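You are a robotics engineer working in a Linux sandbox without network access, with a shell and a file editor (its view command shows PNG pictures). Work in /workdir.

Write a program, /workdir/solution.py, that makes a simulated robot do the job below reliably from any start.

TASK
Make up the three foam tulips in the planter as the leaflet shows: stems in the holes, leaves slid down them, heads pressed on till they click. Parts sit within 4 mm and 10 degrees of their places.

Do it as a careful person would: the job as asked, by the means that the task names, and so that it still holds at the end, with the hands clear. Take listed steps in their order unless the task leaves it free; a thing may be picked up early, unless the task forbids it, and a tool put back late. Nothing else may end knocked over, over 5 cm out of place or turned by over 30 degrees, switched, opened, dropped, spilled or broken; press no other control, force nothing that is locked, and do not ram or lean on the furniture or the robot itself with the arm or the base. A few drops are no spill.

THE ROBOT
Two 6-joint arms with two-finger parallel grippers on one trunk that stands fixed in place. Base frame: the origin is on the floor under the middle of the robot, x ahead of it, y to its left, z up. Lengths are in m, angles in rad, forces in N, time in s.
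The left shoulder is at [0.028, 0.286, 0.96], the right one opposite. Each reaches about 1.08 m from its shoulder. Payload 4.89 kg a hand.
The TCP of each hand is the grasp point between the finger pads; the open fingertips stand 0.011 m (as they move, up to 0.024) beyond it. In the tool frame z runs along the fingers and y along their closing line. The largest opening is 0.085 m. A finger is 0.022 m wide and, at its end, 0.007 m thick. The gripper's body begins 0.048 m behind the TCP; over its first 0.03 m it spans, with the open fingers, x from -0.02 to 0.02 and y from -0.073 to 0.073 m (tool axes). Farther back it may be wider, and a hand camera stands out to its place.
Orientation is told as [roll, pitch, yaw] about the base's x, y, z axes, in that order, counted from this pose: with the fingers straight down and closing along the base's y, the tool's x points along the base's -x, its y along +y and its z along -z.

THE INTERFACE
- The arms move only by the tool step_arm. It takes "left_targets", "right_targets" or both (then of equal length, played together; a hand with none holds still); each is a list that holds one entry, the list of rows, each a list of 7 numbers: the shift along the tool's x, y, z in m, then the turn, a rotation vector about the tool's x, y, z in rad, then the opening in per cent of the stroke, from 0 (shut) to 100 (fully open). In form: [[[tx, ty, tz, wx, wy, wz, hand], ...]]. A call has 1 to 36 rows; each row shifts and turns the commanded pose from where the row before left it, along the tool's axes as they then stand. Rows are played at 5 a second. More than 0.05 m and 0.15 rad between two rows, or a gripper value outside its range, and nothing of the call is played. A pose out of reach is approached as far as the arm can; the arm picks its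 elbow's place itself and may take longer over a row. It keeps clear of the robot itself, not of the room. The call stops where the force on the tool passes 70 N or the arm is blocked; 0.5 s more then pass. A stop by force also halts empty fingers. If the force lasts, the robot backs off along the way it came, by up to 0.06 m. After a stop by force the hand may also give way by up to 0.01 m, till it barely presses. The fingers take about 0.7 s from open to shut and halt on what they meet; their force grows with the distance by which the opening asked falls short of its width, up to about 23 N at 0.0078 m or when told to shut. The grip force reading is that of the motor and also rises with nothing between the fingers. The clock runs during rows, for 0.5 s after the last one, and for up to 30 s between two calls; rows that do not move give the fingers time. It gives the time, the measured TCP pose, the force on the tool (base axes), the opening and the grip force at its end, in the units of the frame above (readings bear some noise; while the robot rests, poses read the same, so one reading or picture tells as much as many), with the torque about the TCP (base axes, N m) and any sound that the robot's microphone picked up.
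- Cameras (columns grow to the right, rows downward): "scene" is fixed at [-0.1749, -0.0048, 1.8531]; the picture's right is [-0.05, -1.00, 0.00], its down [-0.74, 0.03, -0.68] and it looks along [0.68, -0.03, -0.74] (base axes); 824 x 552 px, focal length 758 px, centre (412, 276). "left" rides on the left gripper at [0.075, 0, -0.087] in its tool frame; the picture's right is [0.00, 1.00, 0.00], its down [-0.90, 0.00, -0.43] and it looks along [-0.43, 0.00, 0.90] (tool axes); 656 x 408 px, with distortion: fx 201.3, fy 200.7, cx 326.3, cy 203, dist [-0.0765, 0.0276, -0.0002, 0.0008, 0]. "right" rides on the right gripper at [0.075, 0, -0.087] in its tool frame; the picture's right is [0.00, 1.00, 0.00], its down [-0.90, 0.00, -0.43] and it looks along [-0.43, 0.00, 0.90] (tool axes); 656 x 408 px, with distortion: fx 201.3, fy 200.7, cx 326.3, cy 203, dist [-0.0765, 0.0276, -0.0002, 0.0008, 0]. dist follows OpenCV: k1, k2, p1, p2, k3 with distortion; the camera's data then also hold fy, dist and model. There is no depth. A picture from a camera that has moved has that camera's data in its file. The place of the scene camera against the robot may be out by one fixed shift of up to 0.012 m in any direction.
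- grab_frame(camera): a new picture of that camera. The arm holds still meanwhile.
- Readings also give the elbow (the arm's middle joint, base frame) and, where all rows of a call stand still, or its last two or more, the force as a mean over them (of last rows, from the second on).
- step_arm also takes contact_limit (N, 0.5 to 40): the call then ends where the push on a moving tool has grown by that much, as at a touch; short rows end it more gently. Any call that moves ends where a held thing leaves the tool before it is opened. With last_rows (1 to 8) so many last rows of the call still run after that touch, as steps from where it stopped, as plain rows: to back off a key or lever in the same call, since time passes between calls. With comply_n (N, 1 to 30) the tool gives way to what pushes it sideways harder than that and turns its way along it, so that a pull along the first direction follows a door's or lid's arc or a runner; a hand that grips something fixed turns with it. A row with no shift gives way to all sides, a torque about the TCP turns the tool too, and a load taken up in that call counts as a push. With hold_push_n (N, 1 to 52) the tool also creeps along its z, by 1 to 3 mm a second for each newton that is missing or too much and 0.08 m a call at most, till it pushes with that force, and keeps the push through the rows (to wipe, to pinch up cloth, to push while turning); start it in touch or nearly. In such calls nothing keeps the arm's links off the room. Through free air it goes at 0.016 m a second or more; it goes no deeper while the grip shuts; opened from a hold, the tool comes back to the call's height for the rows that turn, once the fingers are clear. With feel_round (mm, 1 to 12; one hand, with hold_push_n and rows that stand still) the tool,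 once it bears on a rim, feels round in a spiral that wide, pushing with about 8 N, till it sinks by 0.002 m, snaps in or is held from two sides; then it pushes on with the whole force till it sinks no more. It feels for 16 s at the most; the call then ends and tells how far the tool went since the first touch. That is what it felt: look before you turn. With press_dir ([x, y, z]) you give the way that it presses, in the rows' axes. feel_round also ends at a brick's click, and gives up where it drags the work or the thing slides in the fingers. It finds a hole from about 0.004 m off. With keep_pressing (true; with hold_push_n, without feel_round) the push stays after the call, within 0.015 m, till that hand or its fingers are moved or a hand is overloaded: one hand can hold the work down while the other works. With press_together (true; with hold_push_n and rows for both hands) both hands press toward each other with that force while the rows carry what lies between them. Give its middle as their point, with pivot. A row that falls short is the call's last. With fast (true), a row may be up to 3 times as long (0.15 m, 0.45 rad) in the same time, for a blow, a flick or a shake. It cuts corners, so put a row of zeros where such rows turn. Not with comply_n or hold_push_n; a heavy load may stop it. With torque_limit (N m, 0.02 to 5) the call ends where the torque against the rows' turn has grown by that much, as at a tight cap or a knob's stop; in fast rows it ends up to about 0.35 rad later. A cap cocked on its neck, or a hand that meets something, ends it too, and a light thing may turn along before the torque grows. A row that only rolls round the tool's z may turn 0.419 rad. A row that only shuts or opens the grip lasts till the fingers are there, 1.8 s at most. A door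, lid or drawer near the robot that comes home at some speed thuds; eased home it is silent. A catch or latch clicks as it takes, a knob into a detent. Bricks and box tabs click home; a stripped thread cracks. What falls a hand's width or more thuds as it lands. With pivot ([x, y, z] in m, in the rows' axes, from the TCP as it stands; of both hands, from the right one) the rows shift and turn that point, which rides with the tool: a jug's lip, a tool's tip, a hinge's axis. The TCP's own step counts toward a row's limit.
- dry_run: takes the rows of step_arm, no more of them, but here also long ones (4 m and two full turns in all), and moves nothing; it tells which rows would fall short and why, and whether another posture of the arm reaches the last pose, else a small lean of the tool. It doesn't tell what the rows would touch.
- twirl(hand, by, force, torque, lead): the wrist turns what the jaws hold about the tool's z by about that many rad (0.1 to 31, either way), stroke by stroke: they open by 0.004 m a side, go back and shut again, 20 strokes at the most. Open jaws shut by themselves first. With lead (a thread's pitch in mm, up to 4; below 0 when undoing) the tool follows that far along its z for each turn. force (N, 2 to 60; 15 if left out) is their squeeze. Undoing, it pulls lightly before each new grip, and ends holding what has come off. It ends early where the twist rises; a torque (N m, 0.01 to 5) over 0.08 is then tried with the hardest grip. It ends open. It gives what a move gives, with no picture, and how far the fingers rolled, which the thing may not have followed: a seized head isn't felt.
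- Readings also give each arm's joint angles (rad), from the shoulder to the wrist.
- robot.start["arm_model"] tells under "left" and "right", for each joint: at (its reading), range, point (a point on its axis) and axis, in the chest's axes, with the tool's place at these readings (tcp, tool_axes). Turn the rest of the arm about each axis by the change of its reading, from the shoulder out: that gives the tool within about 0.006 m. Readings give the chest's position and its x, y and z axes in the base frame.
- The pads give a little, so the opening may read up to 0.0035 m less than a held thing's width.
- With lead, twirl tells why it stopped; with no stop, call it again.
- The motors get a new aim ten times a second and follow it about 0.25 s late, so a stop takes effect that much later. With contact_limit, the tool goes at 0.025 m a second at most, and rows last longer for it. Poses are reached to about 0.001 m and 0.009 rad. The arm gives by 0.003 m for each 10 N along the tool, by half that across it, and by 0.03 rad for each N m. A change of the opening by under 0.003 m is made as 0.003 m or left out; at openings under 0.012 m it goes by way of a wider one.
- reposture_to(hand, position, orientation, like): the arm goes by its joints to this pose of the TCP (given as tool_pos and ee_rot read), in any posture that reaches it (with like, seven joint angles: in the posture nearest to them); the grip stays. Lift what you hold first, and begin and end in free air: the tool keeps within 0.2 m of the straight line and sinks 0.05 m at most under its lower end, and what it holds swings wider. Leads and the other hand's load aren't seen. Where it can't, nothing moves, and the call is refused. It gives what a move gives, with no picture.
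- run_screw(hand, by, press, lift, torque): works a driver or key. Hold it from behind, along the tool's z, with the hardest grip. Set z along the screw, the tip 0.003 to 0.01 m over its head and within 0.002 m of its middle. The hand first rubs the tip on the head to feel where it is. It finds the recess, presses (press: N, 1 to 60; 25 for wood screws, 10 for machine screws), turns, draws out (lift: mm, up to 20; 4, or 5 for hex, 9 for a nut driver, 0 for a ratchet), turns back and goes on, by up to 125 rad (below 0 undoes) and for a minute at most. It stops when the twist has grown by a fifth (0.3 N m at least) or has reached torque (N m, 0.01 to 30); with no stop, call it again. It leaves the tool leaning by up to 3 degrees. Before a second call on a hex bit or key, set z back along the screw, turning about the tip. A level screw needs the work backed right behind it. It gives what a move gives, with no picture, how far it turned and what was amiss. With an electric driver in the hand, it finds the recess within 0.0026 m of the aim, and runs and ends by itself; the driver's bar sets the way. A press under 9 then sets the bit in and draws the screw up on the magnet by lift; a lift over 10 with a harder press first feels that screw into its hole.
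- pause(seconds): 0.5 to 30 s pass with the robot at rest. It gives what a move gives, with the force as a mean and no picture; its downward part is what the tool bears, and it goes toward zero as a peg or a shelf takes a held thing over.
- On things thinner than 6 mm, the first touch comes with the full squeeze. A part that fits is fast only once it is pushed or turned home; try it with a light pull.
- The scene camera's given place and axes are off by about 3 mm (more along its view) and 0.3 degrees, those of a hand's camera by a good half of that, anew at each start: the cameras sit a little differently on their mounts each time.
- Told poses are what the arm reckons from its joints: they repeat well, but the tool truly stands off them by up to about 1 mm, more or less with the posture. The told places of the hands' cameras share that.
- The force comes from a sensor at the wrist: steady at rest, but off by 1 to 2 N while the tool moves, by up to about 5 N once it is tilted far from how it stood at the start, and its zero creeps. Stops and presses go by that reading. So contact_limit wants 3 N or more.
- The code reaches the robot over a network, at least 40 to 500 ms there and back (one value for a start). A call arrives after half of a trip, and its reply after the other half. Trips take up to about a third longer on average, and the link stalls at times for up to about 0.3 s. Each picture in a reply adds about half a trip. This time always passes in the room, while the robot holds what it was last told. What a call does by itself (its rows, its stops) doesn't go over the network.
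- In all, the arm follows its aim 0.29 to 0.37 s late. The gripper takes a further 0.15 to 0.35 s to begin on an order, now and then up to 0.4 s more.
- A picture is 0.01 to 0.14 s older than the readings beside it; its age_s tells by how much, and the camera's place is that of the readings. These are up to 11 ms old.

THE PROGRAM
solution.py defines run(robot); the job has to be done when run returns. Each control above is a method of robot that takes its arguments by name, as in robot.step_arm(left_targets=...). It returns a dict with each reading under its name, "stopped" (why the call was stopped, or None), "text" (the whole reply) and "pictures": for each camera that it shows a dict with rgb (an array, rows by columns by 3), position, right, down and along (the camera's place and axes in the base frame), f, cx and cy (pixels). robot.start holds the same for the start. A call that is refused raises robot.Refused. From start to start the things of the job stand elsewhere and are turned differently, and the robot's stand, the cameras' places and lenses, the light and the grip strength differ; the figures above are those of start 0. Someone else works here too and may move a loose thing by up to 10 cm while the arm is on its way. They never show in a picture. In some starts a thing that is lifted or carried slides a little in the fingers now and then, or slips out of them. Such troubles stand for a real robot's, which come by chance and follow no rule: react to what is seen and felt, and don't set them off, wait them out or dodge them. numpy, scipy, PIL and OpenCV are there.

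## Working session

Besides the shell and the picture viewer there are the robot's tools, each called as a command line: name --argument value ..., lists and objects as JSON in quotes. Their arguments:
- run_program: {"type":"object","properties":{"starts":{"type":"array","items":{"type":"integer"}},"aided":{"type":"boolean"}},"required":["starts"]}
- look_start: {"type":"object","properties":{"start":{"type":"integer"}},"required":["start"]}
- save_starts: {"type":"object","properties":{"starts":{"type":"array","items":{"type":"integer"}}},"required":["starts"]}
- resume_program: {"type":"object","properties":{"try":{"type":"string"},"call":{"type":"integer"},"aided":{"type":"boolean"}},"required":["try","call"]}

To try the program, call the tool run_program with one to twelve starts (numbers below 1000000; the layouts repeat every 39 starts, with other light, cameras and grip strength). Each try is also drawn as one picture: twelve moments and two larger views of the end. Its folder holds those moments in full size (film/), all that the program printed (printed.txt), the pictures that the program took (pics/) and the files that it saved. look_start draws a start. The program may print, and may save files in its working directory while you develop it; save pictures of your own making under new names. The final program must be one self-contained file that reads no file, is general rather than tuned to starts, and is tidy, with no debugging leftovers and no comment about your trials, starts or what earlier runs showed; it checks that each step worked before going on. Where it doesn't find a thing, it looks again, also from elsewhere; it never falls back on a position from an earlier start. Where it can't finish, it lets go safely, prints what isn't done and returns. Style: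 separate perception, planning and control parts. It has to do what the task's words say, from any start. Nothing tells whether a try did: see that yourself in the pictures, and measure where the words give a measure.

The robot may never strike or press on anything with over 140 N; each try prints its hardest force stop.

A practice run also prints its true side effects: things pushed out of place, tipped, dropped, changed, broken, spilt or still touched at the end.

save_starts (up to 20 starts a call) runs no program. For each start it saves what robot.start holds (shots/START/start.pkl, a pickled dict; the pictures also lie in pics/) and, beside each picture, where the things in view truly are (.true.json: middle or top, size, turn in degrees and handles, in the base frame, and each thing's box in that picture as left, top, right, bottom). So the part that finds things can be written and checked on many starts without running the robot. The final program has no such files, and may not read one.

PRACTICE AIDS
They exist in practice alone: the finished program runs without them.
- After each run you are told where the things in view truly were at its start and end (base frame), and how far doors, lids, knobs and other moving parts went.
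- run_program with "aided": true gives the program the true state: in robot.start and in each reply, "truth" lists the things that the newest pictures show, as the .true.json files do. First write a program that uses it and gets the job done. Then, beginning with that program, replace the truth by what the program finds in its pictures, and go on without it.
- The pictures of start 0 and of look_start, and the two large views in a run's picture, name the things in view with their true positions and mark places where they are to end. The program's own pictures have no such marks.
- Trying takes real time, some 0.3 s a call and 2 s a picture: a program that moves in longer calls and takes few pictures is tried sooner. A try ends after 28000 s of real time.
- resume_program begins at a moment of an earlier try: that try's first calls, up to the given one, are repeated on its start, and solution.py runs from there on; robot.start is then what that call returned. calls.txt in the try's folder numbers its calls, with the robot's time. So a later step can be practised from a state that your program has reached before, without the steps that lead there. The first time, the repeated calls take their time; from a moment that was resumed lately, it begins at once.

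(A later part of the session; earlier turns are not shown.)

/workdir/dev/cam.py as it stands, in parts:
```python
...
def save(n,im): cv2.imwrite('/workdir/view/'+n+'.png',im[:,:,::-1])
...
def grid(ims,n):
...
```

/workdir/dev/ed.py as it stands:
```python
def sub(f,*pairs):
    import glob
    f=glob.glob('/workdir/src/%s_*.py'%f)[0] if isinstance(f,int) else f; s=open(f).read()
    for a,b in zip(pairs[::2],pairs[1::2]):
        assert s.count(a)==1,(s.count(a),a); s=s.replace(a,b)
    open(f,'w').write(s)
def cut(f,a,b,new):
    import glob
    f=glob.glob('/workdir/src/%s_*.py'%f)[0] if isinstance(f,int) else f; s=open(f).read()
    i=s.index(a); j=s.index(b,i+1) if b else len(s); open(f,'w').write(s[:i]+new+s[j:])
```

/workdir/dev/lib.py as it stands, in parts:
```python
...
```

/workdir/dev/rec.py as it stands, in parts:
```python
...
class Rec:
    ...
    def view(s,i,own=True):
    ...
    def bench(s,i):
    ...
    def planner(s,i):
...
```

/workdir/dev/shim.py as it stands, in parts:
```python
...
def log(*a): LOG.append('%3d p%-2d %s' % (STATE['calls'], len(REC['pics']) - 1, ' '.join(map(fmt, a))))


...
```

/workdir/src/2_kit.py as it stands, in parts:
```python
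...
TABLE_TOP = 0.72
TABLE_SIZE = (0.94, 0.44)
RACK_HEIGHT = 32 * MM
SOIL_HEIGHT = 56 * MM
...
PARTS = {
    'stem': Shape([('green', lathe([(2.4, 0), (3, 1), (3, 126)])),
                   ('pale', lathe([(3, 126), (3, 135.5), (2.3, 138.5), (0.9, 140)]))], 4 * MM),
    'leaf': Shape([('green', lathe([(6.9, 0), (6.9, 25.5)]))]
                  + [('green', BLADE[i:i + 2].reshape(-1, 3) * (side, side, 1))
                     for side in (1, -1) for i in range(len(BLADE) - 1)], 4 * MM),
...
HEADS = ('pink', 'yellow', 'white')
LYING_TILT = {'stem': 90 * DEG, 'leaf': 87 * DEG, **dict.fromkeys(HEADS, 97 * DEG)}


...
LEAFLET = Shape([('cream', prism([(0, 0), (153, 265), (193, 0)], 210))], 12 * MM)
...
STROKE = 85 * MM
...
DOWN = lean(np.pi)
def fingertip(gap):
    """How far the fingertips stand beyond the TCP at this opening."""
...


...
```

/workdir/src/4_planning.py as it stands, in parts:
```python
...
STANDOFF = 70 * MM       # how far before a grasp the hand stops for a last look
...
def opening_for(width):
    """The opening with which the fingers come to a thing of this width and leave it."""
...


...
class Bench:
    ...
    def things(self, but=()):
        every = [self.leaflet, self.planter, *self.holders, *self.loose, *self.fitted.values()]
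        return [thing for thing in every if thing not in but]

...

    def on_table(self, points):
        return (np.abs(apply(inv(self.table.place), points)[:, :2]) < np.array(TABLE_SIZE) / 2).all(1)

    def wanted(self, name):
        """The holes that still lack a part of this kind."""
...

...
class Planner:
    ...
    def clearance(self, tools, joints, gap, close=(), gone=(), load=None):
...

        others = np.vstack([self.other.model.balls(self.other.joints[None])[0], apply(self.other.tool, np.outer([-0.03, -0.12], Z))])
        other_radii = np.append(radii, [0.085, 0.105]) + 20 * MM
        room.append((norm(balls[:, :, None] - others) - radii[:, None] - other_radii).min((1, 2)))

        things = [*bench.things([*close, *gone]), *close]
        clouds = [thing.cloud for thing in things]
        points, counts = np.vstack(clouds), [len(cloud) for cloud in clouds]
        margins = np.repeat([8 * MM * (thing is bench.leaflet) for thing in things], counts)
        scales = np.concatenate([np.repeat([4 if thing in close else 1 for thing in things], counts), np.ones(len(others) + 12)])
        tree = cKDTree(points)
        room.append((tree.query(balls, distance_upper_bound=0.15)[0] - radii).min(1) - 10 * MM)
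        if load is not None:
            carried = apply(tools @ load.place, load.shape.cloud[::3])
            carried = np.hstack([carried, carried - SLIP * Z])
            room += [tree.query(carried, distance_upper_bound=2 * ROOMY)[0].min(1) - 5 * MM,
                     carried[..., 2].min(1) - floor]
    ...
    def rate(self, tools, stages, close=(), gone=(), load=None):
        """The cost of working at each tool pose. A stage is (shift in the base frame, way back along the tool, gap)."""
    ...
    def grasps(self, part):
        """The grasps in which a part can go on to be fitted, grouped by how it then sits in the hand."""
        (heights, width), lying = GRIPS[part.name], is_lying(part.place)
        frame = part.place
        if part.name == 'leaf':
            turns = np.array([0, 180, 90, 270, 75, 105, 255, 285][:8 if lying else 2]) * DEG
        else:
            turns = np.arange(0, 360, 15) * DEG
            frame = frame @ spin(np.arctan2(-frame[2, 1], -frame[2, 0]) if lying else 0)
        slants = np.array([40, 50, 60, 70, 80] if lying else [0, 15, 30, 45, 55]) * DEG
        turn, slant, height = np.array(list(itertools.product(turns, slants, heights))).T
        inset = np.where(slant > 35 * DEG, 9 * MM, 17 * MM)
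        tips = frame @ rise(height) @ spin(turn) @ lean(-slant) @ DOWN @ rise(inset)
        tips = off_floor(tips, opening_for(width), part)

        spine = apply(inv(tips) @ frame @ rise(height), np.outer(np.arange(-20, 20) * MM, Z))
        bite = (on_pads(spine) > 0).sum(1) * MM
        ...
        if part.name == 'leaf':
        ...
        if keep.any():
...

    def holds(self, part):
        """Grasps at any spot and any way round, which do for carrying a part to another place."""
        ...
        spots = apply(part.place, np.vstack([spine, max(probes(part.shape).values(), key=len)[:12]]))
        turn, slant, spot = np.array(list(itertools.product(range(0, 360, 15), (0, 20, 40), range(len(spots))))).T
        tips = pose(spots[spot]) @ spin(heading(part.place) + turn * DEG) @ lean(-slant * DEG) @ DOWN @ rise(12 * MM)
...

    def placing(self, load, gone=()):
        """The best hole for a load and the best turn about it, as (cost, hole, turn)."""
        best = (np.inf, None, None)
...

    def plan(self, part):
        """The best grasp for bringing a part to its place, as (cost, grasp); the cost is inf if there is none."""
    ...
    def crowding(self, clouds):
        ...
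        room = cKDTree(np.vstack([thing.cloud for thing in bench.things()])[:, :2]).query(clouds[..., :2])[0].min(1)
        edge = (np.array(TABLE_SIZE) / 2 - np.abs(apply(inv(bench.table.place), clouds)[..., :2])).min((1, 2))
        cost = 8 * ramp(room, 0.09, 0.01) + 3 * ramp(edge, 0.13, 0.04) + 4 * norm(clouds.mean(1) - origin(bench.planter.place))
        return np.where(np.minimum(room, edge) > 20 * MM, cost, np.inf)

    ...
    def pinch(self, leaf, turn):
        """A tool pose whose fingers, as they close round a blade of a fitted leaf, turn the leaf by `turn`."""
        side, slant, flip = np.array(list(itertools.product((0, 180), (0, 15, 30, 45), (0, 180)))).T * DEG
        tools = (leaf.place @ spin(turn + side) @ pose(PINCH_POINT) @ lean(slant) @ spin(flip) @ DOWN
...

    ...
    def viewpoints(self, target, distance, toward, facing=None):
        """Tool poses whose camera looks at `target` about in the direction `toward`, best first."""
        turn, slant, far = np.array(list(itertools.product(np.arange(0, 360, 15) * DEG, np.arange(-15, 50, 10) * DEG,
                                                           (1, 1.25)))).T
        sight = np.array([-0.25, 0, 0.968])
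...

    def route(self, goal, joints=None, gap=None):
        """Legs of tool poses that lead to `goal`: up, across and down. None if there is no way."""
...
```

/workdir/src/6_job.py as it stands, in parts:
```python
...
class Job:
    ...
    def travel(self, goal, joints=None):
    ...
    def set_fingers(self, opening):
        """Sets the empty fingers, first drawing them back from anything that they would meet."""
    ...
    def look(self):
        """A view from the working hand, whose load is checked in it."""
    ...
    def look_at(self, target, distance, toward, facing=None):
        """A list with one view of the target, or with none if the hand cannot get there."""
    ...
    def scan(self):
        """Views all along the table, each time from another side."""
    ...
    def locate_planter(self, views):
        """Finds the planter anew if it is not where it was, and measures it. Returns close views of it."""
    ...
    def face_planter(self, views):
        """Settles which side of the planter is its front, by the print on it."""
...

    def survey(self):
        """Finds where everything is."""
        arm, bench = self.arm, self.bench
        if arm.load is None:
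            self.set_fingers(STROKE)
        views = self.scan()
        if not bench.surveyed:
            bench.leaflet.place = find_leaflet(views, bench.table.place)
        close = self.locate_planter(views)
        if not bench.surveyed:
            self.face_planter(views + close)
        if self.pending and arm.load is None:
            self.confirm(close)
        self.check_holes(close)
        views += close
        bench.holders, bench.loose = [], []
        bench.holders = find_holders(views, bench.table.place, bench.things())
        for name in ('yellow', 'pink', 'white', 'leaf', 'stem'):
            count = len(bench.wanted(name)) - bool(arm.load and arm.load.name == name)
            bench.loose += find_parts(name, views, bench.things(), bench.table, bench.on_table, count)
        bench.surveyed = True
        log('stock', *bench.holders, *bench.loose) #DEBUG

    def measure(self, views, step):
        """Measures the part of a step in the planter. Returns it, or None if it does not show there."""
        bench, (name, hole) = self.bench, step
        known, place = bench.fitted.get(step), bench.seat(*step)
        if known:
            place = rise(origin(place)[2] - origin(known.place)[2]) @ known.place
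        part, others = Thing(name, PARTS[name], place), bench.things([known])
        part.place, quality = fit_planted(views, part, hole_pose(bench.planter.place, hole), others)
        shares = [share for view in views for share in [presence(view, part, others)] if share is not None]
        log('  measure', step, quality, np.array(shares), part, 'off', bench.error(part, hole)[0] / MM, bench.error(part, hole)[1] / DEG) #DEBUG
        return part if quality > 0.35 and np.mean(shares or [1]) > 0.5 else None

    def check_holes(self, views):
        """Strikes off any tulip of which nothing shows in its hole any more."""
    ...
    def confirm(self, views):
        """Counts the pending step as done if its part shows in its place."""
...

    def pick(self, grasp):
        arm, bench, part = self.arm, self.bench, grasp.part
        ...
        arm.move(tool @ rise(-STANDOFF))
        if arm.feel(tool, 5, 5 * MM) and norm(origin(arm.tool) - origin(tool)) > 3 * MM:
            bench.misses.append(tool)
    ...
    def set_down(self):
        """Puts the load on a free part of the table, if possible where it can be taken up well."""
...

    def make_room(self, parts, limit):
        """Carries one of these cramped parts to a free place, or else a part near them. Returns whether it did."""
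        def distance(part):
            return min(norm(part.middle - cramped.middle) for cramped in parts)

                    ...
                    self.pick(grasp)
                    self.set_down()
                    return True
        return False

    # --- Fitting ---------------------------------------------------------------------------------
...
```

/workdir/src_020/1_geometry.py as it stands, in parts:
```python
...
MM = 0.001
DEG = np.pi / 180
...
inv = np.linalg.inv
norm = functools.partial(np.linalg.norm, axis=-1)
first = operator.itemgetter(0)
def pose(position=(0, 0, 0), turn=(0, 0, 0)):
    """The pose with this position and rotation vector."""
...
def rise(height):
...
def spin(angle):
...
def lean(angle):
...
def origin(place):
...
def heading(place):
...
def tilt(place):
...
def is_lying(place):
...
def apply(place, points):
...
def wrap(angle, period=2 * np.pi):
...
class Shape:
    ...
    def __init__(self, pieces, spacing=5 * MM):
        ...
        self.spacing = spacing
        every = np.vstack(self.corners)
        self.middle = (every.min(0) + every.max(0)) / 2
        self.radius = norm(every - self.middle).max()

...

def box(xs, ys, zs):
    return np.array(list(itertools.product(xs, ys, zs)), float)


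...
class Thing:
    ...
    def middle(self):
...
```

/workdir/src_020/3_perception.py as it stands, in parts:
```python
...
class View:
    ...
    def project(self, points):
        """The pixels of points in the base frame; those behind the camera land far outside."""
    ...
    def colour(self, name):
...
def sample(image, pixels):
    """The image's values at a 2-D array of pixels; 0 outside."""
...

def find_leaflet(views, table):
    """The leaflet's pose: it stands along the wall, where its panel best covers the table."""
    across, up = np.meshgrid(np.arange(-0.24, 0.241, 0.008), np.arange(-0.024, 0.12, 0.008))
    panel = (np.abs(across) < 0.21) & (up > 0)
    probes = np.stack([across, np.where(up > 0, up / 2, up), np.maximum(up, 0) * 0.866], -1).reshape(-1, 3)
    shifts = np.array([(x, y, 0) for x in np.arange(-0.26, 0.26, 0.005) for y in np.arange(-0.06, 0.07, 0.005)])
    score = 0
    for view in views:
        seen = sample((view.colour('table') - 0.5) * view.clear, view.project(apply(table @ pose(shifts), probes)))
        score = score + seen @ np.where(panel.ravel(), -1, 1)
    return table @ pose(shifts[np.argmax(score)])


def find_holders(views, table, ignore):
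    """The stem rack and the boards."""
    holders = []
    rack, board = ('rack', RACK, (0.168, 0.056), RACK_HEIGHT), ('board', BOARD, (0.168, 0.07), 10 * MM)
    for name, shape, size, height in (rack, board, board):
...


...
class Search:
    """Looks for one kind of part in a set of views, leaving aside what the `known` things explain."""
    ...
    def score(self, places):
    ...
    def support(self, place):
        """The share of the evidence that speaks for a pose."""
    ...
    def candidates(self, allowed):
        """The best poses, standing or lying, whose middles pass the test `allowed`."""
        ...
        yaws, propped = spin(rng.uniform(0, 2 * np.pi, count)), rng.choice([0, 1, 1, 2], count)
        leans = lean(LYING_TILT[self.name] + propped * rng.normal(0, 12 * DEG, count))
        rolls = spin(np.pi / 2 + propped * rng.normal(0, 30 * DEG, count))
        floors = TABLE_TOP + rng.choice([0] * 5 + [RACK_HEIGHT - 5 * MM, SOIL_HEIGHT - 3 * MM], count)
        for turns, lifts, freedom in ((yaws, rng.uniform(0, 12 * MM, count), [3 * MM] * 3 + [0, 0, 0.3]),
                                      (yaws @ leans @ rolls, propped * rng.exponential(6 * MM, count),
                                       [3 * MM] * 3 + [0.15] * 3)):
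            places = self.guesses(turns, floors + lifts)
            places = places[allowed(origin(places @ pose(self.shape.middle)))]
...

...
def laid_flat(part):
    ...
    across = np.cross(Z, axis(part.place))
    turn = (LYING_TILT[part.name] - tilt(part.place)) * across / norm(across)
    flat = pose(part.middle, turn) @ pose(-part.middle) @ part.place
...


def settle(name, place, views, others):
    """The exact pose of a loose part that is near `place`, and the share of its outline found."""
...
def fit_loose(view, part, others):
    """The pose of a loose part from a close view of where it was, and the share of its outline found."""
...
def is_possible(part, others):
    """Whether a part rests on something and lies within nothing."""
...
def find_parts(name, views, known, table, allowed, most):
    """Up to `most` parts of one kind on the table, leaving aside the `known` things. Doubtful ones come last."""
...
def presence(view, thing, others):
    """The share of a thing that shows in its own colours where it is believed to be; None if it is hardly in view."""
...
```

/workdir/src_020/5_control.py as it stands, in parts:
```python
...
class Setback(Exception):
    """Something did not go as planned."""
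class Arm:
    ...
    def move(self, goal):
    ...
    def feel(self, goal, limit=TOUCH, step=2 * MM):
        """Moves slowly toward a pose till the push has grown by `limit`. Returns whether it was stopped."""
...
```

```bash
cd /workdir; ls runs | cut -c1-3 | uniq -c | tr '\n' ' '; echo; for d in runs/01[4-9]_* runs/02[01]_*; do [ -f $d/log.txt ] || continue; if ! grep -q 'FAULT drop' $d/log.txt && grep -q 'not in the hand\|left the' $d/log.txt; then echo "$d: $(grep -E 'SETBACK' $d/log.txt | head -4 | cut -c1-70 | tr '\n' '|') => $(tail -1 $d/printed.txt | cut -c1-60)"; fi; done
```

```text
      1 002       1 004       1 005       1 006       1 007       1 008      12 009       1 010       8 011       4 012       6 013      12 014      12 015       1 016       1 017       1 018       1 019      12 020      11 021      10 022      10 023 
runs/014_start100:  71 p23 SETBACK a move was stopped in row 12 (right hand): the held th| 73 p24 SETBACK the stem part is not in the hand|237 p78 SETBACK a move was stopped in row 4 (right hand): the held thi|239 p79 SETBACK the stem part is not in the hand| => The three tulips are made up.
runs/014_start78: 292 p81 SETBACK the planter is no longer where it was|305 p87 SETBACK a move was stopped in row 8 (right hand): the held thi|309 p88 SETBACK the yellow part is not in the hand| => The three tulips are made up.
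runs/015_start25: 158 p46 SETBACK a move was stopped in row 15 (right hand): the held th|162 p47 SETBACK the pink part is not in the hand|291 p83 SETBACK the planter may have been moved|322 p96 SETBACK the yellow part does not show in its place| => The three tulips are made up.
runs/015_start36: 151 p45 SETBACK the pink part is no longer where it was|214 p66 SETBACK a move was stopped in row 4 (right hand): the held thi|218 p67 SETBACK the pink part is not in the hand| => The three tulips are made up.
runs/020_start26:  52 p18 SETBACK a move was stopped in row 10 (right hand): the held th| 54 p19 SETBACK the stem part is not in the hand| => The three tulips are made up.
runs/021_start107: 115 p33 SETBACK a move was stopped in row 4 (right hand): the held thi|118 p34 SETBACK the leaf part is not in the hand| => The three tulips are made up.
```

```bash
cd /workdir/dev; cat > t63.py <<'E'
from rec import *
R=Rec(sys.argv[1]); name=sys.argv[2]; a,b=int(sys.argv[3]),int(sys.argv[4]); V=[R.view(i) for i in range(a,b+1)]; B=R.bench(b)
T=[t for t in R.pics[b]['truth'] if name in t['name'] and t['tilt']>30]; print(T)
print([ (t['centre'],t['yaw'],t.get('size')) for t in R.pics[b]['truth'] if 'leaflet' in t['name']], B.leaflet.middle, heading(B.leaflet.place)/DEG)
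B.loose=[t for t in B.loose if t.name!=name]; known=B.things()
S=Search(name,V,known,B.table)
for c in S.candidates(B.on_table):
    p,q=settle(name,c,V,known); t=Thing(name,PARTS[name],p)
    print(Thing(name,PARTS[name],c).middle,round(S.support(c),2),round(S.score(c[None])[0],2),t.middle,round(tilt(p)/DEG),round(q,2),round(S.support(p),2),is_possible(t,known), apply(inv(B.leaflet.place),t.middle[None]))
ims=[]
for v,m in zip(V[-4:],S.maps[-4:]):
    im=v.rgb.astype(np.uint8).copy(); g=m['green']; im[g==0]//=2; im[g>0.3]=(255,0,0); ims.append(im[::-1,::-1])
C.save('a',C.grid(ims,2))
E
python t63.py 023_start128 stem 34 42
```

```text
[{'name': 'tulip stem', 'centre': [0.837, -0.224, 0.723], 'size': [0.006, 0.006, 0.14], 'yaw': 40.0, 'tilt': 90, 'foot_top_z': [0.719, 0.727]}]
[([0.805, -0.043, 0.853], -45.0, [0.42, 0.193, 0.265])] [ 0.8  -0.05  0.85] -46.0
[ 0.77 -0.26  0.79] 0.84 1.54 [ 0.76 -0.26  0.8 ] 1 0.8 0.69 False [[ 0.12 -0.07  0.08]]
[ 0.71 -0.18  0.8 ] 0.67 0.39 [ 0.71 -0.18  0.8 ] 1 0.73 0.62 False [[ 0.02 -0.06  0.08]]
[ 0.77 -0.14  0.79] 0.28 0.05 [ 0.76 -0.13  0.79] 1 0.14 0.0 True [[0.03 0.01 0.07]]
[ 0.82 -0.24  0.81] 0.68 0.32 [ 0.82 -0.24  0.81] 38 0.2 0.6 False [[ 0.15 -0.02  0.09]]
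[ 0.84 -0.22  0.73] 0.73 0.31 [ 0.83 -0.22  0.73] 84 0.76 0.33 True [[0.15 0.   0.01]]
[ 0.86 -0.37  0.74] 0.63 0.2 [ 0.86 -0.37  0.74] 110 0.0 0.62 False [[ 0.27 -0.08  0.02]]
[ 0.85 -0.37  0.75] 0.58 0.16 [ 0.85 -0.37  0.75] 52 0.0 0.59 False [[ 0.26 -0.09  0.03]]
```

View /workdir/view/a.png

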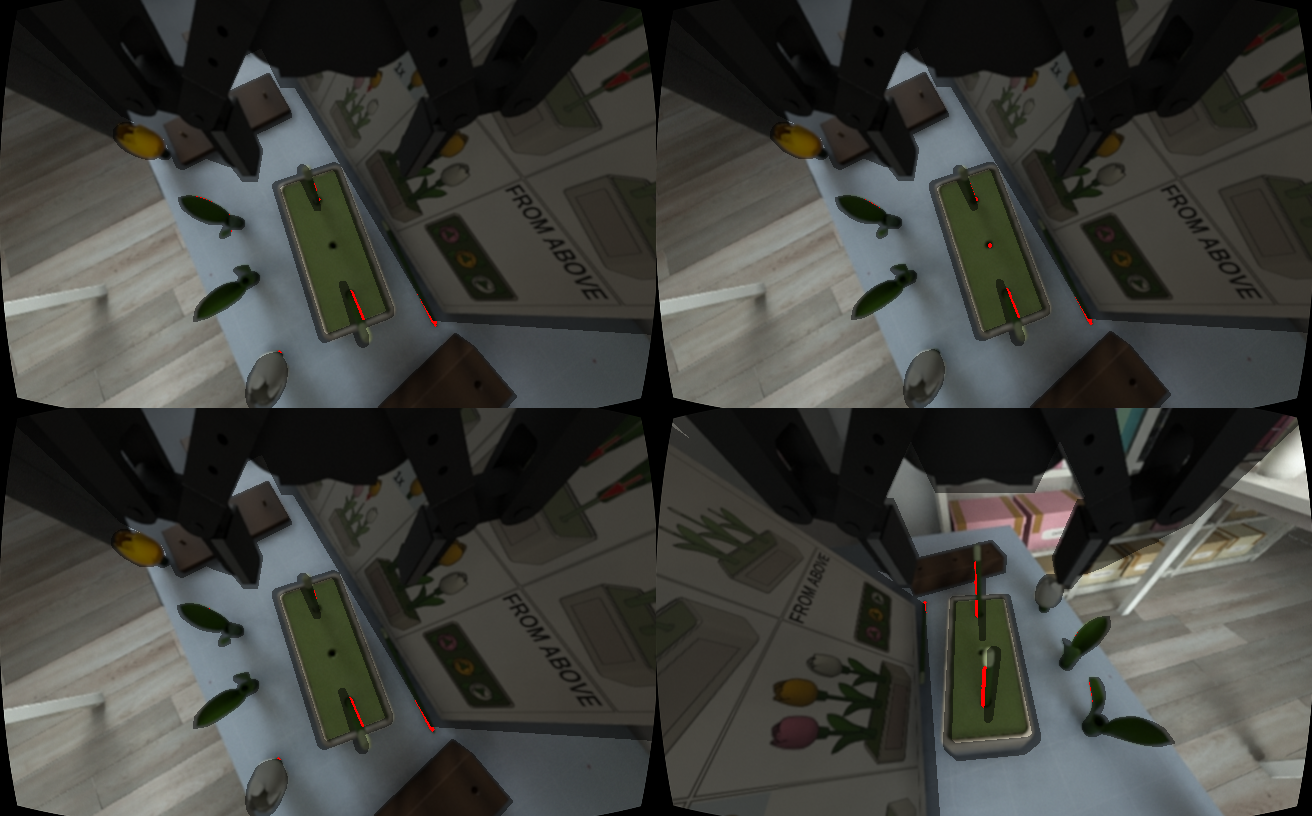

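```bash
cd /workdir/dev; cat > t64.py <<'E'
from rec import *
for d in sorted(glob.glob('/workdir/runs/02[0-3]_*'))[::2]:
    try: R=Rec(os.path.basename(d))
    except Exception as e: continue
    B=R.bench(13); t=[t for p in R.pics[:12] for t in p['truth'] or [] if 'leaflet' in t['name']][0]
    V=[R.view(i) for i in range(3,12)]
    out=[]
    for L in (B.leaflet.place,find_leaflet(V,B.table.place)):
        T=pose(t['centre'])@spin(t['yaw']*DEG); 
        if T[:3,1]@L[:3,1]<0: T=T@spin(np.pi)
        T=T@pose(-LEAFLET.middle); e=inv(T)@L; out+=[origin(e)[:2]*1e3,round(heading(e)/DEG,1)]
    print(os.path.basename(d),*out, round(wrap(heading(T)-heading(B.table.place))/DEG,1))
E
python t64.py
```

```text
020_start101 [ 2.4  -4.53] 2.0 [ 7.4  -4.35] 2.0 -2.0
020_start26 [ 1.09 -5.8 ] -0.0 [ 1.09 -0.8 ] -0.0 0.0
020_start33 [ 4.27 -5.08] 1.0 [ 4.27 -5.08] 1.0 -1.0
020_start38 [ 2.25 -4.79] 1.0 [ 2.25 -4.79] 1.0 -1.0
020_start42 [ 0.19 -5.43] -1.0 [ 0.28 -0.43] -1.0 1.0
020_start53 [-2.16 -4.26] -0.0 [ 2.84 -4.26] -0.0 0.0
021_start102 [ 0.28 -3.64] -0.0 [ 0.28 -3.64] -0.0 0.0
021_start60 [ 1.24 -4.54] -1.0 [ 1.24 -4.54] -1.0 1.0
021_start82 [-2.32 -5.15] -0.0 [-2.32 -5.15] -0.0 0.0
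021_start84 [ 6.22 -2.24] 2.0 [ 6.22 -2.24] 2.0 -2.0
021_start87 [ 1.48 -1.86] -0.0 [ 1.48 -1.86] -0.0 0.0
021_start99 [ 1.2  -6.54] -1.0 [ 1.2  -6.54] -1.0 1.0
022_start118 [ 1.81 -7.7 ] -0.0 [-3.19 -2.7 ] -0.0 0.0
022_start124 [ 7.75 -2.86] 2.0 [2.58 1.96] 2.0 -2.0
022_start128 [ 1.41 -9.42] -1.0 [-3.5  -4.33] -1.0 1.0
022_start130 [ 8.34 -2.9 ] 1.0 [ 3.34 -2.98] 1.0 -1.0
022_start132 [-0.87 -2.02] -2.0 [-5.87 -1.84] -2.0 2.0
023_start129 [ 1.01 -2.37] -0.0 [ 1.01 -2.37] -0.0 0.0
023_start133 [ 1.59 -3.26] 1.0 [ 1.59 -3.26] 1.0 -1.0
023_start135 [-0.3  -4.65] -1.0 [-5.3  -4.57] -1.0 1.0
023_start139 [-1.52 -6.18] -1.0 [-1.43 -1.18] -1.0 1.0
023_start144 [ 1.29 -7.13] -0.0 [ 1.29 -7.13] -0.0 0.0
```

```bash
cd /workdir/dev; cp -r ../src ../src_023; cat > e1.py <<'E'
from ed import *
cut(3,'def find_leaflet','def find_holders','''def find_leaflet(views, table):
    """The leaflet's pose: it stands along the wall, where its panel best covers the table."""
    across, up = np.random.default_rng(0).uniform(-1, 1, (2, 1500))
    across, up = 0.24 * across, np.where(up > 0, 0.12 * up ** 2, 0.024 * up)
    on_panel = (np.abs(across) < 0.21) & (up > 0)
    probes = np.column_stack([across, np.where(up > 0, up / 2, up), np.maximum(up, 0) * 0.866])
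    place = table
    for tries in (box(range(-260, 260, 8), range(-60, 70, 5), [0]),
                  box(range(-8, 9, 2), range(-9, 10), np.arange(-3, 3.1, 0.5))):
        places = place @ pose(tries * (MM, MM, 0), tries * (0, 0, DEG))
        seen = sum(sample((view.colour('table') - 0.5) * view.clear, view.project(apply(places, probes)))
                   for view in views)
        place = places[np.argmax(seen @ np.where(on_panel, -1, 1))]
    return place


''')
E
python e1.py; sed -i 's/V=\[R.view(i) for i in range(3,12)\]/V=[R.view(i,False) for i in range(3,8)]; t0=time.time()/; s/print(os.path/print(round(time.time()-t0,1),os.path/' t64.py; python t64.py
```

```text
1.5 020_start101 [ 2.4  -4.53] 2.0 [-1.88  3.33] 0.5 -2.0
1.5 020_start26 [ 1.09 -5.8 ] -0.0 [-0.91 -2.8 ] -0.5 0.0
1.5 020_start33 [ 4.27 -5.08] 1.0 [ 7.25 -4.02] -0.5 -1.0
1.6 020_start38 [ 2.25 -4.79] 1.0 [1.15 1.19] -0.0 -1.0
1.5 020_start42 [ 0.19 -5.43] -1.0 [5.3  0.48] -0.0 1.0
1.5 020_start53 [-2.16 -4.26] -0.0 [-0.16 -1.26] 0.5 0.0
1.5 021_start102 [ 0.28 -3.64] -0.0 [ 1.28 -0.64] -0.5 0.0
1.5 021_start60 [ 1.24 -4.54] -1.0 [ 3.31 -0.57] -0.5 1.0
1.5 021_start82 [-2.32 -5.15] -0.0 [-3.32  0.85] 0.5 0.0
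1.5 021_start84 [ 6.22 -2.24] 2.0 [ 1.19 -1.42] 0.5 -2.0
1.6 021_start87 [ 1.48 -1.86] -0.0 [2.48 2.14] 0.5 0.0
1.5 021_start99 [ 1.2  -6.54] -1.0 [ 5.24 -4.61] -1.0 1.0
1.4 022_start118 [ 1.81 -7.7 ] -0.0 [0.81 0.3 ] -0.0 0.0
1.3 022_start124 [ 7.75 -2.86] 2.0 [1.55 2.92] -0.0 -2.0
1.4 022_start128 [ 1.41 -9.42] -1.0 [-1.48 -3.37] 0.0 1.0
1.3 022_start130 [ 8.34 -2.9 ] 1.0 [4.24 3.03] -0.0 -1.0
1.6 022_start132 [-0.87 -2.02] -2.0 [1.27 1.91] -0.5 2.0
1.7 023_start129 [ 1.01 -2.37] -0.0 [3.01 8.63] -0.0 0.0
1.7 023_start133 [ 1.59 -3.26] 1.0 [0.5  1.72] -0.0 -1.0
1.6 023_start135 [-0.3  -4.65] -1.0 [-0.19  1.35] 0.0 1.0
1.6 023_start139 [-1.52 -6.18] -1.0 [-5.39  0.89] -0.5 1.0
1.5 023_start144 [ 1.29 -7.13] -0.0 [-129.71   -5.13] -1.0 0.0
```

```bash
cd /workdir/dev; sed -i 's/V=\[R.view(i,False) for i in range(3,8)\]/V=[R.view(i) for i in range(3,12)]/' t64.py; python t64.py; sed -i 's/range(3,12)/range(3,8)/' t64.py; python t64.py | tail -8
```

```text
2.7 020_start101 [ 2.4  -4.53] 2.0 [2.22 0.47] -0.0 -2.0
2.4 020_start26 [ 1.09 -5.8 ] -0.0 [1.09 1.2 ] -0.0 0.0
2.4 020_start33 [ 4.27 -5.08] 1.0 [ 1.18 -0.13] -0.5 -1.0
2.5 020_start38 [ 2.25 -4.79] 1.0 [3.16 0.23] -0.0 -1.0
2.6 020_start42 [ 0.19 -5.43] -1.0 [3.31 1.52] -0.0 1.0
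2.6 020_start53 [-2.16 -4.26] -0.0 [ 5.84 -1.26] -0.0 0.0
2.7 021_start102 [ 0.28 -3.64] -0.0 [-0.72  1.36] -0.0 0.0
2.7 021_start60 [ 1.24 -4.54] -1.0 [1.32 0.46] -1.0 1.0
2.6 021_start82 [-2.32 -5.15] -0.0 [-3.32  0.85] 0.5 0.0
2.7 021_start84 [ 6.22 -2.24] 2.0 [-2.91  1.44] 0.5 -2.0
2.6 021_start87 [ 1.48 -1.86] -0.0 [2.48 1.14] 0.5 0.0
3.0 021_start99 [ 1.2  -6.54] -1.0 [ 3.29 -1.57] -1.0 1.0
2.6 022_start118 [ 1.81 -7.7 ] -0.0 [-7.19  0.3 ] -0.5 0.0
2.6 022_start124 [ 7.75 -2.86] 2.0 [1.58 1.93] 0.5 -2.0
2.7 022_start128 [ 1.41 -9.42] -1.0 [-3.45 -1.33] 0.0 1.0
2.7 022_start130 [ 8.34 -2.9 ] 1.0 [4.27 1.03] -0.0 -1.0
2.6 022_start132 [-0.87 -2.02] -2.0 [-2.73  2.05] -0.5 2.0
2.7 023_start129 [ 1.01 -2.37] -0.0 [1.01 1.63] -0.5 0.0
2.7 023_start133 [ 1.59 -3.26] 1.0 [0.48 2.72] -0.5 -1.0
2.8 023_start135 [-0.3  -4.65] -1.0 [-2.18  2.38] 0.0 1.0
2.7 023_start139 [-1.52 -6.18] -1.0 [-1.39  0.82] -0.5 1.0
2.7 023_start144 [ 1.29 -7.13] -0.0 [ 0.29 -1.13] -0.0 0.0
1.5 022_start128 [ 1.41 -9.42] -1.0 [-5.45 -1.3 ] 0.0 1.0
1.4 022_start130 [ 8.34 -2.9 ] 1.0 [2.25 2.  ] -0.0 -1.0
1.6 022_start132 [-0.87 -2.02] -2.0 [-2.77  1.05] -0.5 2.0
1.5 023_start129 [ 1.01 -2.37] -0.0 [1.01 1.63] -0.0 0.0
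1.4 023_start133 [ 1.59 -3.26] 1.0 [0.48 2.72] -0.5 -1.0
1.4 023_start135 [-0.3  -4.65] -1.0 [-2.19  1.38] 0.0 1.0
1.4 023_start139 [-1.52 -6.18] -1.0 [-3.39  0.86] -0.5 1.0
1.4 023_start144 [ 1.29 -7.13] -0.0 [-127.71   -2.13] -0.5 0.0
```

```bash
cd /workdir/dev; cat > e1.py <<'E'
from ed import *
sub(3,'''    across, up = np.random.default_rng(0).uniform(-1, 1, (2, 1500))
    across, up = 0.24 * across, np.where(up > 0, 0.12 * up ** 2, 0.024 * up)
''','''    across, up = np.random.default_rng(0).uniform((-0.24, -0.028), (0.24, 0.12), (2000, 2)).T
''')
E
python e1.py; python t64.py | tail -12;  sed -i 's/range(3,8)/range(3,12)/' t64.py; python t64.py
```

```text
2.1 021_start87 [ 1.48 -1.86] -0.0 [0.48 0.14] 0.5 0.0
2.1 021_start99 [ 1.2  -6.54] -1.0 [ 1.27 -2.54] -1.0 1.0
2.0 022_start118 [ 1.81 -7.7 ] -0.0 [-3.19 -0.7 ] -0.0 0.0
2.0 022_start124 [ 7.75 -2.86] 2.0 [-2.38  0.79] 0.5 -2.0
2.1 022_start128 [ 1.41 -9.42] -1.0 [-3.45 -1.33] 0.0 1.0
2.3 022_start130 [ 8.34 -2.9 ] 1.0 [-1.73  0.93] -0.0 -1.0
1.8 022_start132 [-0.87 -2.02] -2.0 [-4.77  1.12] -0.5 2.0
2.1 023_start129 [ 1.01 -2.37] -0.0 [1.01 0.63] -0.0 0.0
2.1 023_start133 [ 1.59 -3.26] 1.0 [-3.5   1.65] -0.5 -1.0
2.1 023_start135 [-0.3  -4.65] -1.0 [-4.19  1.41] 0.0 1.0
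2.1 023_start139 [-1.52 -6.18] -1.0 [-3.41 -0.14] -0.5 1.0
1.9 023_start144 [ 1.29 -7.13] -0.0 [ 0.29 -2.13] -0.0 0.0
3.4 020_start101 [ 2.4  -4.53] 2.0 [4.22 0.54] 0.5 -2.0
3.4 020_start26 [ 1.09 -5.8 ] -0.0 [1.09 0.2 ] -0.0 0.0
3.6 020_start33 [ 4.27 -5.08] 1.0 [-2.82 -0.2 ] -0.5 -1.0
3.5 020_start38 [ 2.25 -4.79] 1.0 [ 1.18 -0.81] -0.0 -1.0
3.6 020_start42 [ 0.19 -5.43] -1.0 [3.3  0.52] -0.0 1.0
3.7 020_start53 [-2.16 -4.26] -0.0 [ 1.84 -2.26] -0.0 0.0
3.4 021_start102 [ 0.28 -3.64] -0.0 [-4.72  1.36] -0.0 0.0
3.6 021_start60 [ 1.24 -4.54] -1.0 [-2.68  0.53] -1.0 1.0
3.4 021_start82 [-2.32 -5.15] -0.0 [-1.32  0.85] 0.5 0.0
3.7 021_start84 [ 6.22 -2.24] 2.0 [-2.91  1.44] 0.5 -2.0
3.7 021_start87 [ 1.48 -1.86] -0.0 [2.48 0.14] 0.5 0.0
3.6 021_start99 [ 1.2  -6.54] -1.0 [ 3.27 -2.57] -0.5 1.0
3.6 022_start118 [ 1.81 -7.7 ] -0.0 [-5.19 -0.7 ] -0.0 0.0
3.6 022_start124 [ 7.75 -2.86] 2.0 [-2.38  0.79] 0.5 -2.0
3.8 022_start128 [ 1.41 -9.42] -1.0 [-1.45 -1.37] 0.0 1.0
3.5 022_start130 [ 8.34 -2.9 ] 1.0 [-1.71 -0.07] -0.0 -1.0
3.6 022_start132 [-0.87 -2.02] -2.0 [-2.77  1.05] -0.5 2.0
3.4 023_start129 [ 1.01 -2.37] -0.0 [1.01 0.63] -0.0 0.0
3.5 023_start133 [ 1.59 -3.26] 1.0 [-3.51  2.65] -0.5 -1.0
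3.7 023_start135 [-0.3  -4.65] -1.0 [-4.19  1.41] 0.0 1.0
3.6 023_start139 [-1.52 -6.18] -1.0 [-3.41 -0.14] -0.5 1.0
3.6 023_start144 [ 1.29 -7.13] -0.0 [ 0.29 -2.13] -0.0 0.0
```

```bash
cd /workdir/dev; cat > t65.py <<'E'
from rec import *
R=Rec(sys.argv[1]); name=sys.argv[2]
for a in map(int,sys.argv[3:]):
  for lo in (a-8,a-9):
    V=[R.view(i) for i in range(lo,a+1)]; B=R.bench(a+1); B.loose=[t for t in B.loose if t.name in HEADS and t.name!=name]
    T=[t for t in R.pics[a]['truth'] if name in t['name'] and t['tilt']>30]; t0=time.time()
    F=find_parts(name,V,B.things(),B.table,B.on_table,1)
    for f in F: print(a,len(V),round(time.time()-t0,1),(origin(f.place@rise({'leaf':.0375,'stem':.07}[name]))-T[0]['centre'])*1e3 if T else '',round(tilt(f.place)/DEG),f.place[2,:2],[round(fit_loose(R.view(a+1),f,B.things())[1],2)])
E
python t65.py 023_start136 leaf 69 79 89 99
cat > e2.py <<'E'
from ed import *
sub(2,"""LYING_TILT = {'stem': 90 * DEG, 'leaf': 87 * DEG, **dict.fromkeys(HEADS, 97 * DEG)}
""","""# The ways in which each part comes to lie, as (tilt, turn about its own axis); the first is the flattest.
LYING = {'stem': [(90 * DEG, 0)], 'leaf': [(87 * DEG, 90 * DEG), (70 * DEG, 0)],
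         **dict.fromkeys(HEADS, [(97 * DEG, 0)])}
""")
sub(3,"""        leans = lean(LYING_TILT[self.name] + propped * rng.normal(0, 12 * DEG, count))
        rolls = spin(np.pi / 2 + propped * rng.normal(0, 30 * DEG, count))
        floors = TABLE_TOP + rng.choice([0] * 5 + [RACK_HEIGHT - 5 * MM, SOIL_HEIGHT - 3 * MM], count)
        for turns, lifts, freedom in ((yaws, rng.uniform(0, 12 * MM, count), [3 * MM] * 3 + [0, 0, 0.3]),
                                      (yaws @ leans @ rolls, propped * rng.exponential(6 * MM, count),
                                       [3 * MM] * 3 + [0.15] * 3)):
""","""        leans, rolls, raised = propped * [rng.normal(0, 12 * DEG, count), rng.normal(0, 30 * DEG, count),
                                          rng.exponential(6 * MM, count)]
        floors = TABLE_TOP + rng.choice([0] * 5 + [RACK_HEIGHT - 5 * MM, SOIL_HEIGHT - 3 * MM], count)
        standing = [(yaws, rng.uniform(0, 12 * MM, count), [3 * MM] * 3 + [0, 0, 0.3])]
        lying = [(yaws @ lean(slant + leans) @ spin(roll + rolls), raised, [3 * MM] * 3 + [0.15] * 3)
                 for slant, roll in LYING[self.name]]
        for turns, lifts, freedom in standing + lying:
""","LYING_TILT[part.name]","LYING[part.name][0][0]")
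E
python e2.py; echo; python t65.py 023_start136 leaf 69 79 89 99
```

```text
69 9 8.6 [ 4.77 -1.15 -6.33] 80 [-0.28  0.94] [np.float64(0.28)]
69 10 10.0 [ 1.63 -1.49 -7.29] 81 [-0.64  0.76] [np.float64(0.24)]
79 9 9.3 [-3.24  1.57  3.69] 62 [-0.2   0.86] [np.float64(0.26)]
79 10 10.7 [-2.21  1.86  2.62] 63 [-0.2   0.86] [np.float64(0.25)]
89 9 9.5 [ 4.9  -0.21 -4.52] 77 [0.1  0.97] [np.float64(0.26)]
89 10 2.1 [ 1.08  0.13 -0.28] 69 [0.93 0.04] [np.float64(0.9)]
99 9 9.2 [ 4.32 -0.87 -5.36] 79 [-0.29  0.94] [np.float64(0.28)]
99 10 10.7 [ 0.12 -1.33 -5.02] 77 [-0.73  0.65] [np.float64(0.42)]

69 9 15.3 [-0.42  0.61  0.66] 66 [-0.13  0.9 ] [np.float64(0.28)]
69 10 3.5 [ 1.17  0.03 -0.8 ] 69 [-0.93 -0.05] [np.float64(0.9)]
79 9 15.0 [-2.7   2.4   3.09] 62 [-0.08  0.88] [np.float64(0.25)]
79 10 7.1 [ 1.07  0.12 -0.41] 69 [-0.93 -0.04] [np.float64(0.87)]
89 9 15.6 [  9.2   -0.05 -10.7 ] 92 [-0.16  0.99] [np.float64(0.18)]
89 10 3.4 [ 1.18  0.58 -0.6 ] 69 [-0.94 -0.01] [np.float64(0.93)]
99 9 14.9 [ 4.97 -0.77 -6.77] 81 [-0.32  0.93] [np.float64(0.3)]
99 10 6.8 [ 1.26  0.36 -1.11] 69 [-0.93 -0.02] [np.float64(0.92)]
```

```bash
cd /workdir/dev; cat > e3.py <<'E'
from ed import *
sub(4,'''    def on_table(self, points):
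        return (np.abs(apply(inv(self.table.place), points)[:, :2]) < np.array(TABLE_SIZE) / 2).all(1)
''','''    def inside(self, points):
        """How far points lie within the table's edge."""
        return (np.array(TABLE_SIZE) / 2 - np.abs(apply(inv(self.table.place), points)[..., :2])).min(-1)

    def on_table(self, points):
        return self.inside(points) > 0

    def room_at(self, points, but=()):
        """About how far points lie from the nearest thing, or from the rim along the table's edge."""
        gaps = [thing.shape.distance(apply(inv(thing.place), points)) for thing in self.things(but)]
        return np.min([self.inside(points) - 15 * MM, *gaps], axis=0)
''',
'''        edge = (np.array(TABLE_SIZE) / 2 - np.abs(apply(inv(bench.table.place), clouds)[..., :2])).min((1, 2))
''','''        edge = bench.inside(clouds).min(1)
''',
'8 * MM * (thing is bench.leaflet)','6 * MM * (thing is bench.leaflet)',
'''    def placing(self, load, gone=()):
''','''    def drag(self, part):
        """A way to draw a lying part into the open under the shut fingertips, as (tool pose, shift), or None.

        It is drawn about along its length, since across that it would only roll.
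        """
        cloud, shifts = part.cloud, []
        for turn in np.array([0, 25, -25, 180, 155, 205]) * DEG:
            way = np.outer(np.arange(0, 0.13, 0.01), spin(heading(part.place @ lean(-np.pi / 2)) + turn)[:3, 0])
            room = np.array([self.bench.room_at(cloud + shift, [part]) for shift in way])
            free = np.cumprod(room.min(1) > min(room[0].min(), 6 * MM) - 1 * MM)
            worth = room.clip(max=60 * MM).mean(1) - 0.05 * norm(way)
            shifts += [(gain, shift) for gain, shift in zip((worth - worth[0]) * free, way) if gain > 3 * MM]
        spine = np.outer(np.arange(0.2, 2, 0.2), part.shape.middle)
        spots = apply(part.place, spine[part.shape.distance(spine) < 0])
        spots[:, 2] = [cloud[norm((cloud - spot)[:, :2]) < 6 * MM, 2].max() for spot in spots]
        turn, slant, spot = box(range(0, 360, 30), (0, 20), range(len(spots))).astype(int).T
        tools = pose(spots[spot]) @ spin(turn * DEG) @ lean(-slant * DEG) @ DOWN @ rise(-fingertip(0))
        for _, shift in sorted(shifts, key=first, reverse=True)[:24:3]:
            stages = [(share * shift + up * MM * Z, 0, 0) for share in (0, 0.5, 1) for up in (0, 50)]
            cost = self.rate(tools, stages, gone=[part]) + slant / 20 + norm(spots - part.middle)[spot] / (15 * MM)
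            if np.isfinite(cost.min()):
                return tools[cost.argmin()], shift
        return None

    def placing(self, load, gone=()):
''')
cut(6,'    def survey(self):','    def measure(self','''    def survey(self):
        """Finds where everything is."""
        arm, bench = self.arm, self.bench
        if arm.load is None:
            self.set_fingers(STROKE)
        views = self.scan()
        if not bench.surveyed:
            bench.leaflet.place = find_leaflet(views, bench.table.place)
        close = self.locate_planter(views)
        views += close
        if not bench.surveyed:
            bench.leaflet.place = find_leaflet(views, bench.table.place)
            self.face_planter(views)
        if self.pending and arm.load is None:
            self.confirm(close)
        self.check_holes(close)
        bench.holders, bench.loose = [], []
        bench.holders = find_holders(views, bench.table.place, bench.things())
        self.take_stock(views, PARTS)
        bench.surveyed = True
        fallen = [part for part in bench.loose if is_lying(part.place)]
        for part, side in itertools.product(fallen, (-0.5, 0.5)):
            views += self.look_at(part.middle, 0.2, bench.table.place[:3, :3] @ (side, 0.3, -1))
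        self.take_stock(views, [part.name for part in fallen])
        log('stock', *bench.holders, *bench.loose) #DEBUG

    def take_stock(self, views, names):
        """Finds the loose parts of these kinds, the plainest ones first."""
        bench, load = self.bench, self.arm.load
        bench.loose = [part for part in bench.loose if part.name not in names]
        for name in filter(names.__contains__, ('yellow', 'pink', 'white', 'leaf', 'stem')):
            count = len(bench.wanted(name)) - bool(load and load.name == name)
            bench.loose += find_parts(name, views, bench.things(), bench.table, bench.on_table, count)

''')
cut(6,'    def pick(self, grasp):',"        if arm.feel(tool, 5, 5 * MM) and norm",'''    def come_to(self, part, tool, opening):
        """Stops the hand short of a tool pose at a loose part for a last look. Returns that pose, corrected."""
        self.set_fingers(opening)
        self.travel(tool @ rise(-STANDOFF))
        view, others, former = self.look(), self.bench.things([part]), part.place
        part.place, quality = fit_loose(view, part, others)
        share = presence(view, part, others)
        log('  refit', quality, share, part) #DEBUG
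        if quality < 0.35 or (share is not None and share < 0.2):
            raise Setback(f'the {part.name} part is no longer where it was')
        tool = part.place @ inv(former) @ tool
        self.arm.move(tool @ rise(-STANDOFF))
        return tool

    def pick(self, grasp):
        arm, bench, part = self.arm, self.bench, grasp.part
        log('PICK', part, grasp.cost, 'slant', tilt(grasp.load.place @ DOWN) / DEG, 'w', grasp.width / MM) #DEBUG
        tool = self.come_to(part, grasp.tool, opening_for(grasp.width))
''')
sub(6,'''    def make_room(self, parts, limit):
''','''    def drag(self, part):
        """Draws a lying part over the table to where there is more room about it. Returns whether it could."""
        arm, way = self.arm, self.planner.drag(part)
        if way is None or self.planner.route(way[0] @ rise(-STANDOFF), gap=1 * MM) is None:
            return False
        log('DRAG', part, way[1] / MM, tilt(way[0] @ DOWN) / DEG) #DEBUG
        tool = self.come_to(part, way[0], 0)
        arm.feel(rise(10 * MM) @ tool, step=5 * MM)
        if arm.feel(rise(-5 * MM) @ tool, step=1 * MM):
            log('  DRAG touch', (origin(arm.tool) - origin(tool)) / MM) #DEBUG
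            arm.feel(pose(way[1]) @ rise(-1 * MM) @ arm.tool, 10, 4 * MM)
        arm.move(rise(50 * MM) @ arm.tool)
        return True

    def make_room(self, parts, limit):
''','''        """Carries one of these cramped parts to a free place, or else a part near them. Returns whether it did."""
''','''        """Moves one of these cramped parts to a free place, or else a part near them. Returns whether it did."""
''','''                    self.set_down()
                    return True
        return False
''','''                    self.set_down()
                    return True
        return np.isinf(limit) and any(self.drag(part) for part in parts if is_lying(part.place))
''')
E
python e3.py; cat > t66.py <<'E'
from rec import *
for d,i,name in (('023_start144',69,'leaf'),('023_start128',42,'stem')):
    R=Rec(d); P=R.planner(i); B=P.bench
    if name=='stem':
        V=[R.view(k) for k in range(34,43)]; B.leaflet.place=find_leaflet(V,B.table.place); B.loose=[t for t in B.loose if t.name!=name]
        B.loose+=find_parts(name,V,B.things(),B.table,B.on_table,1)
    for part in [t for t in B.loose if t.name==name]:
        t0=time.time(); w=P.drag(part); print(d,part.middle,tilt(part.place)/DEG,len(P.holds(part)),round(time.time()-t0,1),w and (origin(inv(part.place)@w[0]@rise(fingertip(0)))*1e3,tilt(w[0]@DOWN)/DEG,w[1]*1e3))
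        if w:
            part.place=pose(w[1])@part.place; print('  after',P.plan(part)[0],len(P.holds(part)))
E
python t66.py
```

```text
023_start144 [ 0.72 -0.22  0.73] 79.11655868530242 0 0.7 (array([ 4.23,  8.13, 24.17]), np.float64(20.00000000000001), array([21.54, 45.12,  0.  ]))
  after 5.723369472667733 12
023_start128 [ 0.83 -0.22  0.73] 83.62835496718604 0 0.3 None
```

```bash
cd /workdir/dev; cat > e4.py <<'E'
from ed import *
sub(4,'''        turn, slant, spot = box(range(0, 360, 30), (0, 20), range(len(spots))).astype(int).T
        tools = pose(spots[spot]) @ spin(turn * DEG) @ lean(-slant * DEG) @ DOWN @ rise(-fingertip(0))
''','''        turn, slant, aside, spot = every(range(0, 360, 30), (0, 20), (0, -7, 7), range(len(spots)))
        tools = (pose(spots[spot]) @ spin(turn * DEG) @ lean(-slant * DEG) @ DOWN
                 @ pose(np.outer(aside * MM, X) - fingertip(0) * Z))
        effort = slant / 20 + np.abs(aside) / 3 + norm(spots - part.middle)[spot] / (15 * MM)
''','''            cost = self.rate(tools, stages, gone=[part]) + slant / 20 + norm(spots - part.middle)[spot] / (15 * MM)
''','''            cost = effort + self.rate(tools, stages, gone=[part])
''',
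'np.array(list(itertools.product(turns, slants, heights))).T','every(turns, slants, heights)',
'np.array(list(itertools.product(range(0, 360, 15), (0, 20, 40), range(len(spots))))).T','every(range(0, 360, 15), (0, 20, 40), range(len(spots)))',
'np.array(list(itertools.product((0, 180), (0, 15, 30, 45), (0, 180)))).T * DEG','every((0, 180), (0, 15, 30, 45), (0, 180)) * DEG',
'''np.array(list(itertools.product(np.arange(0, 360, 15) * DEG, np.arange(-15, 50, 10) * DEG,
                                                           (1, 1.25)))).T''','every(np.arange(0, 360, 15) * DEG, np.arange(-15, 50, 10) * DEG, (1, 1.25))',
'''        every = [self.leaflet, self.planter, *self.holders, *self.loose, *self.fitted.values()]
        return [thing for thing in every if thing not in but]''','''        known = [self.leaflet, self.planter, *self.holders, *self.loose, *self.fitted.values()]
        return [thing for thing in known if thing not in but]''')
sub(1,'''def box(xs, ys, zs):
    return np.array(list(itertools.product(xs, ys, zs)), float)
''','''def every(*choices):
    """All combinations of the choices, as one row of values for each."""
    return np.array(list(itertools.product(*choices))).T


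def box(xs, ys, zs):
    return every(xs, ys, zs).T.astype(float)
''','''        every = np.vstack(self.corners)
        self.middle = (every.min(0) + every.max(0)) / 2
        self.radius = norm(every - self.middle).max()''','''        points = np.vstack(self.corners)
        self.middle = (points.min(0) + points.max(0)) / 2
        self.radius = norm(points - self.middle).max()''')
E
python e4.py; python t66.py
```

```text
023_start144 [ 0.72 -0.22  0.73] 79.11655868530242 0 1.0 (array([ 4.23,  8.13, 24.17]), np.float64(20.00000000000001), array([21.54, 45.12,  0.  ]))
  after 5.723369472667733 12
023_start128 [ 0.83 -0.22  0.73] 83.62835496718604 0 0.4 None
```

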